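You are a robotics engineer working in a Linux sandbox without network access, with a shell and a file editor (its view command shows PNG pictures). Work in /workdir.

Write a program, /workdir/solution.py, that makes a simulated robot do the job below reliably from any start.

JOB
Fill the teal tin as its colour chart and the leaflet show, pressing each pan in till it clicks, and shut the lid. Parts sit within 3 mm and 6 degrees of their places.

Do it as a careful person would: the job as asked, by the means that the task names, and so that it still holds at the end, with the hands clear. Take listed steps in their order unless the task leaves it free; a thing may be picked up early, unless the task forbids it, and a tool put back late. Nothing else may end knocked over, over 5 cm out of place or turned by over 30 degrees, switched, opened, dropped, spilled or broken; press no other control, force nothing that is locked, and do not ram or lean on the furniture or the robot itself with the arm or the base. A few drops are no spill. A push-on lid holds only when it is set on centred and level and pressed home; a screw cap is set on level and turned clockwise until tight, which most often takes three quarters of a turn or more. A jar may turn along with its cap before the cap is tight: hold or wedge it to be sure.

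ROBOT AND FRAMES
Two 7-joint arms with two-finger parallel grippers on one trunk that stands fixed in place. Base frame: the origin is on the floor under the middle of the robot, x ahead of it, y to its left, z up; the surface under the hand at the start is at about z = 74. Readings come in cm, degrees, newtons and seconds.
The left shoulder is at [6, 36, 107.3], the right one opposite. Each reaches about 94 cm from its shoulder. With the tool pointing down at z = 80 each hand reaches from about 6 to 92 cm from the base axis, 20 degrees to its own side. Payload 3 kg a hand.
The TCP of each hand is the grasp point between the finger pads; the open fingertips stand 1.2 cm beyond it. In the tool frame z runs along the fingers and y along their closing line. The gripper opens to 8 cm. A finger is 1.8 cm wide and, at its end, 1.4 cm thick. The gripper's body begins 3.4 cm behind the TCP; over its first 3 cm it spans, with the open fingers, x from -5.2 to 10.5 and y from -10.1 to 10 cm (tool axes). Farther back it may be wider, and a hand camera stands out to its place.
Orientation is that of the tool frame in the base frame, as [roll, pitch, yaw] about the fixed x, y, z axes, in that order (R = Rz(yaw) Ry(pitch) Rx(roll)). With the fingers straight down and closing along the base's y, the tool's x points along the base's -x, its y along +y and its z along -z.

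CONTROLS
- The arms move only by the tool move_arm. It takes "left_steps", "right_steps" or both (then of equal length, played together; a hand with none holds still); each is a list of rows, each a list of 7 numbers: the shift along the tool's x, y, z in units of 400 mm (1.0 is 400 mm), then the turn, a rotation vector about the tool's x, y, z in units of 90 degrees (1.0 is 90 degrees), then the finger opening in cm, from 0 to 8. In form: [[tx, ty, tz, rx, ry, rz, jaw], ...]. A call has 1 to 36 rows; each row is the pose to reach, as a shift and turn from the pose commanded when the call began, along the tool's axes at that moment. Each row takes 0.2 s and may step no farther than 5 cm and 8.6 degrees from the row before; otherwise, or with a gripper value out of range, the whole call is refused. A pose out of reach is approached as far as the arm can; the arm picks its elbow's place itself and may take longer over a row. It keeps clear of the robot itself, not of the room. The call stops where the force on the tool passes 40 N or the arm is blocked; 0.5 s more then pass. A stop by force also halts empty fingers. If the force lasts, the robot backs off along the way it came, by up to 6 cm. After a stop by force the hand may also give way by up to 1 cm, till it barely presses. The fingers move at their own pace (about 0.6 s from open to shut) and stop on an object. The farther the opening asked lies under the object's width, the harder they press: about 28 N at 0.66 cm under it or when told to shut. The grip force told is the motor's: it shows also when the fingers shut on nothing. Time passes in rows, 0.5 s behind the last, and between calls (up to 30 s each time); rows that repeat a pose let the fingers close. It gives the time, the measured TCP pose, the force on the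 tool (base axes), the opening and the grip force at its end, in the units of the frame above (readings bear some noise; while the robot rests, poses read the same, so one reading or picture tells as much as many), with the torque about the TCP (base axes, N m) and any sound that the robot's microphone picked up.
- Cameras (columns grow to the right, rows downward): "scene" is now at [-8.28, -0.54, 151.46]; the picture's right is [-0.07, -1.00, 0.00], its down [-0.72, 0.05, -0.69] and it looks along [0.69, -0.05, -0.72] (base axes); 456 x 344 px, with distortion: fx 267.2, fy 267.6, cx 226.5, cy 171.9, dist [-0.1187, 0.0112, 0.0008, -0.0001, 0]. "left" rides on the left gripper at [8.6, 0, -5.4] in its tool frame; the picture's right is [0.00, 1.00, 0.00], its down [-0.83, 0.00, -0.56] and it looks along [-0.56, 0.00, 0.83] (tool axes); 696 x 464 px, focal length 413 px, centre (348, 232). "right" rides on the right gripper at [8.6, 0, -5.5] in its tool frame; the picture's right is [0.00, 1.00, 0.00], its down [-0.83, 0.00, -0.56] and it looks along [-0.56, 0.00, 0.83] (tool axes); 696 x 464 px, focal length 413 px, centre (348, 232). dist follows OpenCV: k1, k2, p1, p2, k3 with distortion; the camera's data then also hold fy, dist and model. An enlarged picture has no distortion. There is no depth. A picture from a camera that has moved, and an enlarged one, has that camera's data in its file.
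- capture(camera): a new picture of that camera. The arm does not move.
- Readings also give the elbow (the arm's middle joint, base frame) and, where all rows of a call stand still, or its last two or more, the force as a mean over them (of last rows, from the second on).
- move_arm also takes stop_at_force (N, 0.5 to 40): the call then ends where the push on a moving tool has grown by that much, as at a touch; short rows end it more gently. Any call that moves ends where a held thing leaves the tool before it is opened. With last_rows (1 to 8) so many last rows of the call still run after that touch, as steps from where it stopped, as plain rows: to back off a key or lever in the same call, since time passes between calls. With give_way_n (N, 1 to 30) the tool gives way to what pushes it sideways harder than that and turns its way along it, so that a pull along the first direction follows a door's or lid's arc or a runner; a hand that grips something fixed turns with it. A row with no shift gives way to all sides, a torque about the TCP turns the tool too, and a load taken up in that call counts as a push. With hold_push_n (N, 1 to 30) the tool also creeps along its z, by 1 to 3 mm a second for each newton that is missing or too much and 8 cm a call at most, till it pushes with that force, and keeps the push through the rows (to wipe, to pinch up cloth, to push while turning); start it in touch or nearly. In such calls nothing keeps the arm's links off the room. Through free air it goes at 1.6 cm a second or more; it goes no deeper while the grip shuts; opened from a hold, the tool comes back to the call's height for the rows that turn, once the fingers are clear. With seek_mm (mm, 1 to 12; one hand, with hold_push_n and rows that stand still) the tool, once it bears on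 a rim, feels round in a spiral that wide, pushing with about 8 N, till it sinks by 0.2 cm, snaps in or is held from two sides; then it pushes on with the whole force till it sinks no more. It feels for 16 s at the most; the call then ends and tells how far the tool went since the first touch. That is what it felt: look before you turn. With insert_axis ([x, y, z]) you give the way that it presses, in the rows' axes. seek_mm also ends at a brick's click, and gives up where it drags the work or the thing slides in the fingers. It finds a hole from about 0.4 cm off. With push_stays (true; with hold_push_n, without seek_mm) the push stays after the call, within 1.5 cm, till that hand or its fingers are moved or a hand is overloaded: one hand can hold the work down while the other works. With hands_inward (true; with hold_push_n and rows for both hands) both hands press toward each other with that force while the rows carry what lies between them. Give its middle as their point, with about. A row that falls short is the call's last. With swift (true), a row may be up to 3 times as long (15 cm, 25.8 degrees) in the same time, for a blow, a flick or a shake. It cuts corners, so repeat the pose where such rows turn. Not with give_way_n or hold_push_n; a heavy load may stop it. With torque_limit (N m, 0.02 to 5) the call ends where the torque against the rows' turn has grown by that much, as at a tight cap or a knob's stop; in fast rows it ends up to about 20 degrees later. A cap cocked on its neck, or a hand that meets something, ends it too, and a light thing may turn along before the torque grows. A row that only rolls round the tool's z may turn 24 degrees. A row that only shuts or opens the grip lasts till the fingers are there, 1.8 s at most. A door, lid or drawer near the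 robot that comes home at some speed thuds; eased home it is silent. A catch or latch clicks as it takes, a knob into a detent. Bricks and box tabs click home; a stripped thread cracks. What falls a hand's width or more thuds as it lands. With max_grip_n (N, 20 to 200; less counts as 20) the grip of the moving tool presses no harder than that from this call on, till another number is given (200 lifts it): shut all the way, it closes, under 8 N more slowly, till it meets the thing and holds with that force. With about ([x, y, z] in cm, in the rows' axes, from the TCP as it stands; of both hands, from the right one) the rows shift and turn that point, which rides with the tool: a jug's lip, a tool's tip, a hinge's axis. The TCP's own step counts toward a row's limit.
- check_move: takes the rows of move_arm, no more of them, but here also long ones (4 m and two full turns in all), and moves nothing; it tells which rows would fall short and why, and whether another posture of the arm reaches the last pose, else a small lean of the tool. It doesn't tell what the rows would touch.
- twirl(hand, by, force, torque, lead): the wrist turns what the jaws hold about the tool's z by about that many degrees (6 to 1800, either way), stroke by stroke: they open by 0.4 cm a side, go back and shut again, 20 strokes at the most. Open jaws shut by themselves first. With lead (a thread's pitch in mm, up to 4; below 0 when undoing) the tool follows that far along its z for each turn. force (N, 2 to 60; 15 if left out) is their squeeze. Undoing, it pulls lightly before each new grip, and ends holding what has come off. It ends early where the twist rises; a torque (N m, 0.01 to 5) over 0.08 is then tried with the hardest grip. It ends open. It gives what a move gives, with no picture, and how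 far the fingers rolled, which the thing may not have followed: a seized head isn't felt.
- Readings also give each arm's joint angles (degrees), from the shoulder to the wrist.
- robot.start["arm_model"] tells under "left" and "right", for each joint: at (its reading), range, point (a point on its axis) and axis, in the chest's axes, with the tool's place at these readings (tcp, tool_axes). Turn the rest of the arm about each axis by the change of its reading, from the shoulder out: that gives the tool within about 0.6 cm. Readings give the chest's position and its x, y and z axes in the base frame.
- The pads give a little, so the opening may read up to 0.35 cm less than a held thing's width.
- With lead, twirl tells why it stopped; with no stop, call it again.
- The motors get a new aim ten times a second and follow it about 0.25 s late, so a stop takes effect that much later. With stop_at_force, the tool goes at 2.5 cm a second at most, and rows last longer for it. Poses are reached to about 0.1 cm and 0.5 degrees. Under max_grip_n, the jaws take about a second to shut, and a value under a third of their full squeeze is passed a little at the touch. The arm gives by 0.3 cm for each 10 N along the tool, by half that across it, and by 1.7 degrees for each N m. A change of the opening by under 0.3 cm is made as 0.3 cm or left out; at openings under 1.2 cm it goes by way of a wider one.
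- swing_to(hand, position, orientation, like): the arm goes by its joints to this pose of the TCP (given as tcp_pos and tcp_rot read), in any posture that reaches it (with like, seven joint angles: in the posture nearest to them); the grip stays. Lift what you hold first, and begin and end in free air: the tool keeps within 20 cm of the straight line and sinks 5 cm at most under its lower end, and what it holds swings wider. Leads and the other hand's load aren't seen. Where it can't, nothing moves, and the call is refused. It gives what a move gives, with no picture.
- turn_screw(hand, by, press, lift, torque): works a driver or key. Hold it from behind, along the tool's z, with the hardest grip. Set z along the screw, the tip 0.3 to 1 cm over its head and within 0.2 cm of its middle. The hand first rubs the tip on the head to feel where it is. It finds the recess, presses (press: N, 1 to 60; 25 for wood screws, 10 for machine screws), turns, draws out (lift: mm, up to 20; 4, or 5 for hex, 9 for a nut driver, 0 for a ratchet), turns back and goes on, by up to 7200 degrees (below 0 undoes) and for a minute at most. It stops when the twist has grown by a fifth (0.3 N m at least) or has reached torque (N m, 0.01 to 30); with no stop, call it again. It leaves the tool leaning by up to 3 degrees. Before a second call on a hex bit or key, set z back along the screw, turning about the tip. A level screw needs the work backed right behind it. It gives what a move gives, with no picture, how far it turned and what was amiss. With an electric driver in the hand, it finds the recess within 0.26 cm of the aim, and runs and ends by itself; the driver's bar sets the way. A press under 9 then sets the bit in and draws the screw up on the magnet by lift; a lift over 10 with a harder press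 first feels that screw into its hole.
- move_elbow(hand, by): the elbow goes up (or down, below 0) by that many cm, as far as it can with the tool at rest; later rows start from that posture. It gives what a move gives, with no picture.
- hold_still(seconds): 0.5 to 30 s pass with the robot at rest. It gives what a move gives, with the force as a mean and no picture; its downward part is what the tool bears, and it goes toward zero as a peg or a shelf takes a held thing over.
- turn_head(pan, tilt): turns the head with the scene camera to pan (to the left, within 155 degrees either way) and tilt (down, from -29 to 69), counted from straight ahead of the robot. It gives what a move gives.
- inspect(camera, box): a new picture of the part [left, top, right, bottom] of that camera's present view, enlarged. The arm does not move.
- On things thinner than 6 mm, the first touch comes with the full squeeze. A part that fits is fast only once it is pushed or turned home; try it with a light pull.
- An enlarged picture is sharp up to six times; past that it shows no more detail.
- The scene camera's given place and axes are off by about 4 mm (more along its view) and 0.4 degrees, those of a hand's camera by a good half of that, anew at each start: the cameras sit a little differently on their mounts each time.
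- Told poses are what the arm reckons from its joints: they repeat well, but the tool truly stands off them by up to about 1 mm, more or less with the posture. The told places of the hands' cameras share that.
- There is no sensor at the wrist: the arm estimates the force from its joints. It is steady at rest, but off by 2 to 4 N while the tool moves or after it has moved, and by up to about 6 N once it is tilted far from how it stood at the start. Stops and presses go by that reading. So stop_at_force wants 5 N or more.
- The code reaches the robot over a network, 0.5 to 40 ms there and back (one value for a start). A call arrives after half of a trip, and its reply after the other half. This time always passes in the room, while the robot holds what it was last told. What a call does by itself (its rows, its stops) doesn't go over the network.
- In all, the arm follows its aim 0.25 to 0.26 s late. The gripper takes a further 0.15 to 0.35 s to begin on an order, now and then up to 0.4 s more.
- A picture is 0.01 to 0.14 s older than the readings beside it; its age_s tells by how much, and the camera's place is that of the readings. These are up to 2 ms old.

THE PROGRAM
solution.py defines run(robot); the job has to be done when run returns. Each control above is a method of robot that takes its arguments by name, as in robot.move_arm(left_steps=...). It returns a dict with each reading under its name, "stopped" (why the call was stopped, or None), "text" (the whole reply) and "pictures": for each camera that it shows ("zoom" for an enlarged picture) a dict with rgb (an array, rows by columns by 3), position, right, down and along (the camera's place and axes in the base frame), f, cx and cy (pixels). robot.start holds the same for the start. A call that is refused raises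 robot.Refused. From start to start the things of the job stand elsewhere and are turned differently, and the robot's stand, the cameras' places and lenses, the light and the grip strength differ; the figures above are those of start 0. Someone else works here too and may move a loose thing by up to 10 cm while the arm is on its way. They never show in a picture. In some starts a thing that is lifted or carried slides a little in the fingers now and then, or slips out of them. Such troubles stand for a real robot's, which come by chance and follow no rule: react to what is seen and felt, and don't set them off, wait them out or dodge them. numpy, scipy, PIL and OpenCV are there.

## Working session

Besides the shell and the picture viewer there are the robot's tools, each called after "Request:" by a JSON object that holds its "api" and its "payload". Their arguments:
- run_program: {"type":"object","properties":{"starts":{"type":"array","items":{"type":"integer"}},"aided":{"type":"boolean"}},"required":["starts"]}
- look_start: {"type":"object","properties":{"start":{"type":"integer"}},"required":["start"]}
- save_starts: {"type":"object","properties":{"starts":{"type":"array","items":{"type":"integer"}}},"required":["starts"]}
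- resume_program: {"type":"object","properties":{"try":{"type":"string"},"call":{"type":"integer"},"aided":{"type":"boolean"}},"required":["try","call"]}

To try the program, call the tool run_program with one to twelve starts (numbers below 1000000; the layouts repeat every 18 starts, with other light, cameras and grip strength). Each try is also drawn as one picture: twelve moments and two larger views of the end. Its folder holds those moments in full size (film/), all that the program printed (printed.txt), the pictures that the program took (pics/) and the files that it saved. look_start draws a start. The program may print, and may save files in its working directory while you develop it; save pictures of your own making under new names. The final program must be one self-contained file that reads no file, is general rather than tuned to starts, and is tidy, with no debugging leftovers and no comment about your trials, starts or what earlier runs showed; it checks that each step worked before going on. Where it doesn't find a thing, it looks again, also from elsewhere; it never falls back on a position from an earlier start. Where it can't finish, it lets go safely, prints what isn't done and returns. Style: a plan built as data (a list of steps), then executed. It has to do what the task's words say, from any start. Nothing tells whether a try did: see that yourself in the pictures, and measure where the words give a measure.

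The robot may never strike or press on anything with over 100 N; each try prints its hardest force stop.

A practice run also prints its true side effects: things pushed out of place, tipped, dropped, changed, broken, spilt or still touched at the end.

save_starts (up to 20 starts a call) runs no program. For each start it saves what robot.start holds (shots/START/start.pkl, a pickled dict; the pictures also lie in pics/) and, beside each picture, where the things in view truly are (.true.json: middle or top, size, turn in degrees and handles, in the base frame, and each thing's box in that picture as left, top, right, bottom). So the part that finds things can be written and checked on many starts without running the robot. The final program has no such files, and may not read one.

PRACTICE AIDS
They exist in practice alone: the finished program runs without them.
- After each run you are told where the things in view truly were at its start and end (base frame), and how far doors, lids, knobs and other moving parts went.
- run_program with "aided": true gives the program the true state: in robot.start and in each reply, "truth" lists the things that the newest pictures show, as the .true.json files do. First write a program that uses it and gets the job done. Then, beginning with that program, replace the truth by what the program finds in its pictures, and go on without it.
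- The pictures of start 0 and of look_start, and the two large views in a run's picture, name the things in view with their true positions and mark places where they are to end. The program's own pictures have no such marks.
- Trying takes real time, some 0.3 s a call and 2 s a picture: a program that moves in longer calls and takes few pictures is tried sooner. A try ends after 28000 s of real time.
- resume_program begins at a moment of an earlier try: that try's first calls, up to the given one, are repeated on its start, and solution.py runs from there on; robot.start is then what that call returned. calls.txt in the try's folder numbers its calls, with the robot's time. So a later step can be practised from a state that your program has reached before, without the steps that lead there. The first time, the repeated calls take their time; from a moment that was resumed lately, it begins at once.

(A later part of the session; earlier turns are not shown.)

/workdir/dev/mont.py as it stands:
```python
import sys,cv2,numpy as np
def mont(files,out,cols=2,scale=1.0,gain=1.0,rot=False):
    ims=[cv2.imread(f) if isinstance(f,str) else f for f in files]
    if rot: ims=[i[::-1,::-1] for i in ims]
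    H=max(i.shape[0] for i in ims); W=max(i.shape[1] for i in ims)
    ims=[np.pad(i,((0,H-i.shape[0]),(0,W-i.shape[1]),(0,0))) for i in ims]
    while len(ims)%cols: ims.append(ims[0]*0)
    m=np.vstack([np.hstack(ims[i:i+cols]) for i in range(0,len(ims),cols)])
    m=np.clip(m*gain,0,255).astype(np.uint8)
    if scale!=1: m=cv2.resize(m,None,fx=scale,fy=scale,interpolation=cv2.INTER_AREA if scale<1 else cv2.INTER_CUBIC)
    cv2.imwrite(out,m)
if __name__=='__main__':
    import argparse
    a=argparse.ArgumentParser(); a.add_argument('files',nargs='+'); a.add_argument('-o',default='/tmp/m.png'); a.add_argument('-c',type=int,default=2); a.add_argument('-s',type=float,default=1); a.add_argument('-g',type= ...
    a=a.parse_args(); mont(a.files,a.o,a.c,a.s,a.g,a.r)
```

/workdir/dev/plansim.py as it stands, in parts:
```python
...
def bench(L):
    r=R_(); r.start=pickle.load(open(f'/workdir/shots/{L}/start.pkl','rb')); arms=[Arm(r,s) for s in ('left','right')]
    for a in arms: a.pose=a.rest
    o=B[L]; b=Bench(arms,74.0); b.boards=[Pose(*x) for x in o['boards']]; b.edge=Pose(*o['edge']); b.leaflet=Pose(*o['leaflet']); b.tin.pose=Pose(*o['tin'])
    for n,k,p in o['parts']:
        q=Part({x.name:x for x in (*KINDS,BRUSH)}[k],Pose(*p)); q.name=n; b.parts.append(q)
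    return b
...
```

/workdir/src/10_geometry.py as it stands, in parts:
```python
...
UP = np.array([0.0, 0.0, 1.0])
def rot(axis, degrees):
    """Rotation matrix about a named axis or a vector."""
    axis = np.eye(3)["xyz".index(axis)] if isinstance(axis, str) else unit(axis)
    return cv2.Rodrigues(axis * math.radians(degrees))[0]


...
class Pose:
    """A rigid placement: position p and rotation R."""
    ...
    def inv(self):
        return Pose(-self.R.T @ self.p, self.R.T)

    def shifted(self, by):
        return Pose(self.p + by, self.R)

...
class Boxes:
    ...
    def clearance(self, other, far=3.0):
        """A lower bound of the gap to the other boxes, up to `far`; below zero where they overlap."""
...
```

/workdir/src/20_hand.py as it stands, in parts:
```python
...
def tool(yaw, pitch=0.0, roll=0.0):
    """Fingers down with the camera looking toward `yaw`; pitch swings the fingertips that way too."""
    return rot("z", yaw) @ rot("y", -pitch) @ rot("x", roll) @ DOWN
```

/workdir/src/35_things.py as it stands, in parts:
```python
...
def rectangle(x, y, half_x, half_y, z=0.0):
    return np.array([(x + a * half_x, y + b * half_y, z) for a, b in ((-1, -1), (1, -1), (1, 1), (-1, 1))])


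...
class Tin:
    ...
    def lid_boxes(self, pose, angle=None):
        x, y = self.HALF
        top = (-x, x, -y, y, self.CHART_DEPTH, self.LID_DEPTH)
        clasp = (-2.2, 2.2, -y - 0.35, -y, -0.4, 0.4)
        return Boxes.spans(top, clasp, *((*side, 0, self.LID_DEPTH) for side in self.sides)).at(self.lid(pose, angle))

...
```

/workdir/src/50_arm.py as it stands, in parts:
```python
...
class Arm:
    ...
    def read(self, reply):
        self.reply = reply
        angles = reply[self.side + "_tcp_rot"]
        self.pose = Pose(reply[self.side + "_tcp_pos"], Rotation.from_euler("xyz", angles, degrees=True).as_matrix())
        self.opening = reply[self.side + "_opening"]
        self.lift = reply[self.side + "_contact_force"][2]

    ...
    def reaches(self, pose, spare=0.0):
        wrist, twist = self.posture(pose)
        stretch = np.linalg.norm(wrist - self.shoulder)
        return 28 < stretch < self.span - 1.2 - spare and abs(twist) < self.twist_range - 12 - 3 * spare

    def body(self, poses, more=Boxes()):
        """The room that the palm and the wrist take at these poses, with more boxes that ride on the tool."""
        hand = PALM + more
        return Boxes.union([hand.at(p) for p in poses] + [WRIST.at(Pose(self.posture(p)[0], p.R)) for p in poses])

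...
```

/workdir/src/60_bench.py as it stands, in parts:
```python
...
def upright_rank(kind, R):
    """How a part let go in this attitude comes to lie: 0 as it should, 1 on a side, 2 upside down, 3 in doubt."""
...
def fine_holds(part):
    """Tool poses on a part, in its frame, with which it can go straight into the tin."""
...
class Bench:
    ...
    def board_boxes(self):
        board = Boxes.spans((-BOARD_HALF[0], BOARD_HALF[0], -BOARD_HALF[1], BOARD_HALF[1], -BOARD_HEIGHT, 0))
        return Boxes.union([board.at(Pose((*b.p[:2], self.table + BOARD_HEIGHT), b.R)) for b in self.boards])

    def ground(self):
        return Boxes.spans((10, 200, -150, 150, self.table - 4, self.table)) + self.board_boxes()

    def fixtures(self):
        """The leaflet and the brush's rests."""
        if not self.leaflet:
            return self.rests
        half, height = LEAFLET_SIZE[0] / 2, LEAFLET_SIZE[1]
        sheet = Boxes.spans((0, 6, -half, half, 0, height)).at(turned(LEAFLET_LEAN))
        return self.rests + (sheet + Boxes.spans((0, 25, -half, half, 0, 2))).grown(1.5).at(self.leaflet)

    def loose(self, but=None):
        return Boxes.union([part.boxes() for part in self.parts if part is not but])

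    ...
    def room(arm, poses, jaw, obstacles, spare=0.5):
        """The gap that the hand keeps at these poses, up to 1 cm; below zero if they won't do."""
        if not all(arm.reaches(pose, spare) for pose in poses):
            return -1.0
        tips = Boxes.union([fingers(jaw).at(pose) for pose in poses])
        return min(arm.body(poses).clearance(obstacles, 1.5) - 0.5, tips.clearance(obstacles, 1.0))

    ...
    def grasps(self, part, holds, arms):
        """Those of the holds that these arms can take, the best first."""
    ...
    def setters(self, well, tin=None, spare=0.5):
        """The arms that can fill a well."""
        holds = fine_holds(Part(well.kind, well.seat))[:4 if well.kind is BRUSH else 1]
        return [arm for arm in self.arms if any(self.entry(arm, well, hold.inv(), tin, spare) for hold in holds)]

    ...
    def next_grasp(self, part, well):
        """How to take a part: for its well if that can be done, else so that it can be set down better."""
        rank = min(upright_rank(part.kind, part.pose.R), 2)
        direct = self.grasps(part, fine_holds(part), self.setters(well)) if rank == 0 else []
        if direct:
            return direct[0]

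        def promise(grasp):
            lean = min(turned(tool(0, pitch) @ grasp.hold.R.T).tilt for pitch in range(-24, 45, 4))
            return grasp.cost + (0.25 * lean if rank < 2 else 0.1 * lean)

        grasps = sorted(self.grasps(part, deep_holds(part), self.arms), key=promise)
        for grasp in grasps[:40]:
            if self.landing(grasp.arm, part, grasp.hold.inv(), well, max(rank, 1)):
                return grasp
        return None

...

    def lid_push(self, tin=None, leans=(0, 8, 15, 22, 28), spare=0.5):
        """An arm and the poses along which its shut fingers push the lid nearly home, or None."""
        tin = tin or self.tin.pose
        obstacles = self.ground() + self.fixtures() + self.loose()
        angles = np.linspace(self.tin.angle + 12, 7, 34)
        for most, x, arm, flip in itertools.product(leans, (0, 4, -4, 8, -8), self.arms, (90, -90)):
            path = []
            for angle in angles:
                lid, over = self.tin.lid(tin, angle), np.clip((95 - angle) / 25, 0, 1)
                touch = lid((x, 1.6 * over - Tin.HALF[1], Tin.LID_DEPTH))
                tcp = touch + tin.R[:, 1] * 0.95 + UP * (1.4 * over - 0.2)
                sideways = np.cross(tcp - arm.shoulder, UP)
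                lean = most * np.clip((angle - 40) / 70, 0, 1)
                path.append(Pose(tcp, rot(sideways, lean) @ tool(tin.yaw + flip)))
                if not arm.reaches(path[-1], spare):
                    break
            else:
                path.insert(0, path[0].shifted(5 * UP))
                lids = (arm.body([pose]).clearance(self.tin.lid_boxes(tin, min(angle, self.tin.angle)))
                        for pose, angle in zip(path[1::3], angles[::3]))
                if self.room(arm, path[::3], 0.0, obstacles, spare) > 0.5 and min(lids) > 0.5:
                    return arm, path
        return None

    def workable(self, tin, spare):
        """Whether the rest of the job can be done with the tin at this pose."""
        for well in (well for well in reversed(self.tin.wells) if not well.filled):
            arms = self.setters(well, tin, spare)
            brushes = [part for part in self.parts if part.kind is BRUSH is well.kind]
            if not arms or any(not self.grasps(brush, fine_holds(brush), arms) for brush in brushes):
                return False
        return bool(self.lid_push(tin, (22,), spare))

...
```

```bash
cd /workdir; python - <<'E'
p='/workdir/src/60_bench.py'; s=open(p).read()
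a=s.index('    def lid_push('); b=s.index('    def workable(')
s=s[:a]+'''    def lid_push(self, tin=None, leans=(0, 8, 15, 22, 28), spare=0.5):
        """An arm and the poses along which its shut fingers push the lid nearly home from behind, or None."""
        tin = tin or self.tin.pose
        obstacles = self.ground() + self.fixtures() + self.loose()
        angles, back = np.linspace(self.tin.angle, 7, 31), tin.R[:, 1]
        for most, x, arm, flip in itertools.product(leans, (0, 4, -4, 8, -8), self.arms, (90, -90)):
            path = []
            for angle in angles:
                lid, over = self.tin.lid(tin, angle), np.clip((95 - angle) / 25, 0, 1)
                touch = lid((x, 1.6 * over - Tin.HALF[1], Tin.LID_DEPTH))
                tcp = touch + 0.95 * back + (1.4 * over - 0.2) * UP
                lean = rot(np.cross(tcp - arm.shoulder, UP), most * np.clip((angle - 40) / 70, 0, 1))
                path.append(Pose(tcp, lean @ tool(tin.yaw + flip)))
                if not arm.reaches(path[-1], spare):
                    break
            else:
                behind = path[0].shifted(1.8 * back - 0.3 * UP)
                path = [behind.shifted(4 * UP), behind, *path]
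                lids = (arm.body([pose]).clearance(self.tin.lid_boxes(tin, angle))
                        for pose, angle in zip(path[1::3], angles[::3]))
                if self.room(arm, path[:2] + path[2::3], 0.0, obstacles, spare) > 0.5 and min(lids) > 0.4:
                    return arm, path
        return None

'''+s[b:]
s=s.replace('''        rank = min(upright_rank(part.kind, part.pose.R), 2)
        direct = self.grasps(part, fine_holds(part), self.setters(well)) if rank == 0 else []
        if direct:
            return direct[0]
''','''        rank, setters = min(upright_rank(part.kind, part.pose.R), 2), self.setters(well)
        direct = self.grasps(part, fine_holds(part), setters) if rank == 0 else []
        if direct or not setters:
            return direct[0] if direct else None
''')
open(p,'w').write(s)
E
timeout 500 python dev/plansim.py "range(18)"
```

```text
0 (0.1s) L R10 L>L L R R L L R L4 L L R R R lid right 14 0.6s
1 (0.2s) L R L L R L L L R L18 L L R R R lid left 0 0.4s
2 NOSHIFT! (9.2s) !!NONE !!NONE !!NONE !!NONE !!NONE !!NONE !!NONE !!NONE !!NONE L>R !!NONE L12>R R11 R !!NONE lid right 0 9.7s
3 (0.1s) R R L>R L24>36L !!NONE L !!NONE R R R L24>49L23>35R L R R R lid right 0 7.2s
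4 (0.2s) L R L L R L L L R L L12 L R R R lid right 7 0.5s
5 (0.1s) !!NONE R L>R L>R R L>R !!NONE L12>L R !!NONE L12>R R R R R lid right 0 2.2s
6 SHIFT right [-3.  0.  0.] 0 (1.0s) R R R L12>R R L>R L L R L>R R14 L12>R R11 R R lid right 21 1.8s
7 (0.1s) !!NONE R>R L L R L L L R L L L R R24 R lid right 0 0.7s
8 (0.1s) L R L L R L>R L L R7>R L L13 L R16 R R lid right 14 0.8s
9 (0.1s) L R L L R R L L R L L L R R R lid right 0 0.3s
10 (0.1s) L R18 L>R L>R R L>R L L R L L L>L R R R lid right 14 1.5s
11 (0.1s) R>R R18 R R9 R L>R L L R L>R R L>R R R R lid right 14 1.0s
12 SHIFT right [-4.5  1.5  0. ] -7 (2.6s) L>R R12 R R R24>35R L12>R L24>L L R L>R R R R R R lid right 21 4.8s
13 SHIFT left [-4.5  0.   0. ] -7 (2.1s) L R>L L L R L>R L22 L R>R L L L R R9 R lid right 21 2.9s
14 (0.1s) L R L L R L L L R L L R24>22L R R R lid right 0 0.5s
15 SHIFT right [-7.5  0.   0. ] 21 (3.3s) L>R R11 L>R L24>R R L>R !!NONE L>R R L>R R L24>R R R R7 lid right 0 5.1s
16 (0.1s) L R20 L L R R L L5 R21 L24>35L L L R R18 R lid right 0 2.3s
17 (0.2s) L5 R16 L6 L R>R L !!NONE L R L13 L L R16 R R lid right 0 0.6s
```

```bash
cd /workdir; cat >> dev/lib.py <<'E'
def plan_view(b,extra=(),k=7,centre=None,size=(62,90)):
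    c=np.mean([x.p for x in b.boards],0) if centre is None else centre
    img=np.full((int(size[0]*k),int(size[1]*k),3),255,np.uint8)
    px=lambda P:np.column_stack([(c[1]+size[1]/2-P[:,1])*k,(c[0]+size[0]*0.55-P[:,0])*k]).astype(np.int32)
    def boxes(B,col):
        for cc,R,h in zip(B.c,B.R,B.h):
            P=cc+(np.array(list(itertools.product((-1,1),repeat=3)))*h)@R.T; cv2.polylines(img,[cv2.convexHull(px(P))],True,col,1,cv2.LINE_AA)
    boxes(b.board_boxes(),(0,140,200)); boxes(b.fixtures(),(150,150,150)); boxes(b.tin.boxes(),(130,130,0)); boxes(b.loose(),(0,0,0))
    for p in b.parts: cv2.putText(img,getattr(p,'name','').replace('large ','')[:4]+(' %d'%p.pose.tilt if p.pose.tilt>3 else ''),tuple(map(int,px(p.pose.p[None])[0]+(-12,-12))),0,0.4,(0,0,200))
    for a in b.arms: cv2.circle(img,tuple(map(int,px(a.shoulder[None])[0])),int(79.4*k),(0,200,0),1)
    cv2.polylines(img,[px(b.edge(np.array([(0,-60,0),(0,60,0.)])))],False,(0,0,0),1)
    for B in extra: boxes(B,(255,0,255))
    return img
E
cat > /tmp/a.py <<'E'
__name__='x'; exec(open('/workdir/dev/plansim.py').read())
mont([plan_view(bench(L)) for L in (2,3,5,7,15,17)],'/tmp/m.png',3)
E
python /tmp/a.py
```

```text
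(no output)
```

View /tmp/m.png

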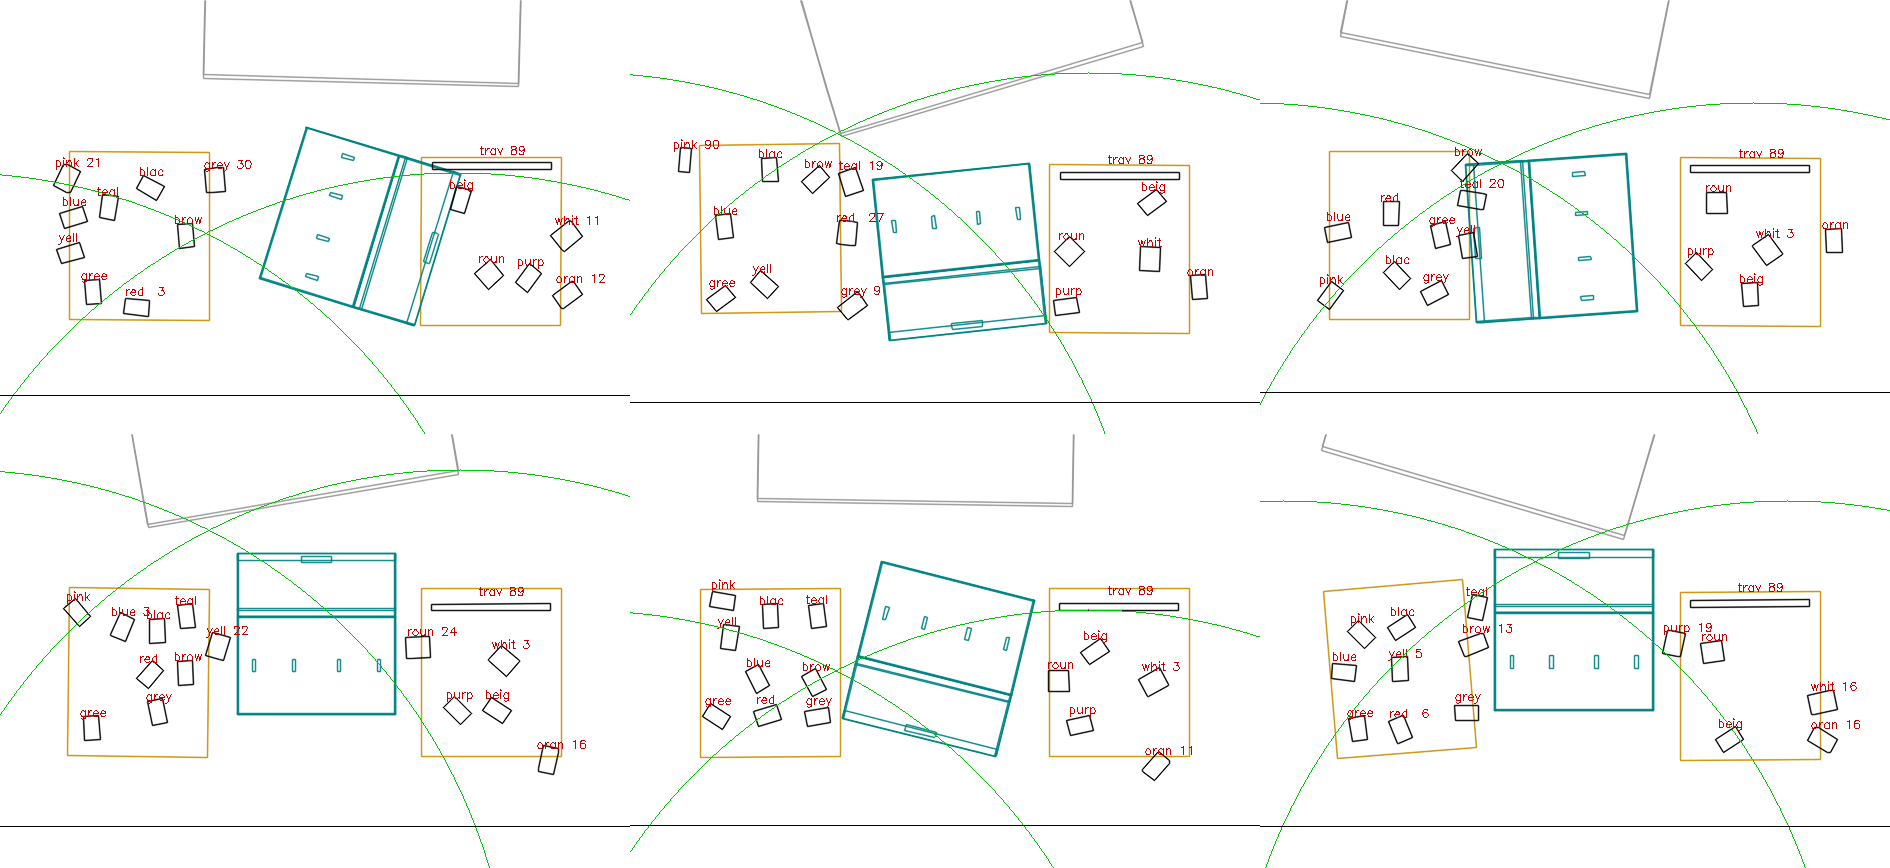

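```bash
cd /workdir; cat > /tmp/a.py <<'E'
__name__='x'; exec(open('/workdir/dev/plansim.py').read())
for L in (2,6,12,13,15):
    b=bench(L)
    for p in b.parts:
        d=[np.linalg.norm((p.pose.p-a.shoulder)[:2]) for a in b.arms]
        if min(d)>81: print(L,p.name,p.pose.p,np.round(d,1),round(p.pose.yaw),round(p.pose.tilt))
a=b.arms[1]; print(a.span,a.length,a.offset,a.shoulder)
for yaw in (0,180):
  for pitch in (0,12,24,34,44,55,65):
    R=tool(yaw,pitch if yaw==0 else -pitch)
    x=max(x for x in np.arange(70,100,0.1) if a.reaches(Pose(a.shoulder*(1,1,0)+(x,0,76),R),0)); print(yaw,pitch,round(x,1),end='; ')
print()
b=bench(2); s=b.tin.pose; br=[p for p in b.parts if p.kind is BRUSH][0]
for back,aside,turn in ((9,0,21),(10.5,0,28),(10.5,3,28),(10.5,-1.5,21),(9,3,45),(6,0,60),(4,0,105)):
    g=Pose(s.p+b.edge.R@(-back,aside,0),rot('z',turn)@s.R); b.tin.pose=g
    print(back,aside,turn,[len(b.setters(w,g,1.2)) for w in b.tin.wells],len(b.grasps(br,fine_holds(br),b.arms)),bool(b.lid_push(g,(22,),1.2)),round(b.tin.boxes(g).clearance(b.loose()+b.board_boxes()),1),b.edge.inv()(g(rectangle(0,0,*Tin.HALF)))[:,0].min().round(1))
E
python /tmp/a.py
```

```text
2 large black pan [83.11   7.968 75.283] [82.1 88.7] -29 0
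2 large grey pan [84.167 -1.312 75.063] [86.6 85.5] 95 30
12 large teal pan [81.81   1.145 75.427] [83.4 84.4] -24 0
15 large teal pan [84.4    2.735 75.251] [85.2 87.5] -83 0
15 large black pan [84.367  9.383 75.235] [82.8 90.6] -88 0
15 large pink pan [86.55  16.217 75.365] [83. 96.] -9 0
71.9392912132769 20.700000000000003 8.794862460079699 [  5.984 -35.988 107.3  ]
0 0 78.7; 0 12 82.4; 0 24 85.3; 0 34 86.9; 0 44 87.7; 0 55 87.5; 0 65 86.2; 180 0 78.7; 180 12 82.4; 180 24 85.3; 180 34 86.9; 180 44 87.7; 180 55 87.5; 180 65 86.2; 
9 0 21 [1, 1, 1, 1, 1, 1, 1, 1, 1, 1, 1, 1, 2, 1, 1] 6 True 3.0 4.7
10.5 0 28 [1, 1, 1, 1, 1, 1, 1, 1, 1, 1, 1, 2, 2, 1, 1] 6 True 3.0 2.5
10.5 3 28 [1, 1, 1, 1, 1, 1, 1, 1, 1, 1, 2, 2, 2, 1, 1] 6 True 3.0 2.5
10.5 -1.5 21 [1, 1, 1, 1, 1, 1, 1, 1, 1, 1, 1, 1, 2, 1, 1] 4 True 2.4 3.2
9 3 45 [1, 1, 1, 1, 1, 1, 1, 1, 1, 1, 1, 2, 2, 1, 1] 6 True 2.8 3.2
6 0 60 [0, 1, 1, 1, 1, 1, 1, 1, 1, 1, 1, 1, 1, 1, 1] 2 True -0.1 6.4
4 0 105 [0, 1, 1, 1, 1, 1, 1, 1, 1, 1, 1, 1, 1, 1, 1] 5 False 1.4 14.0
```

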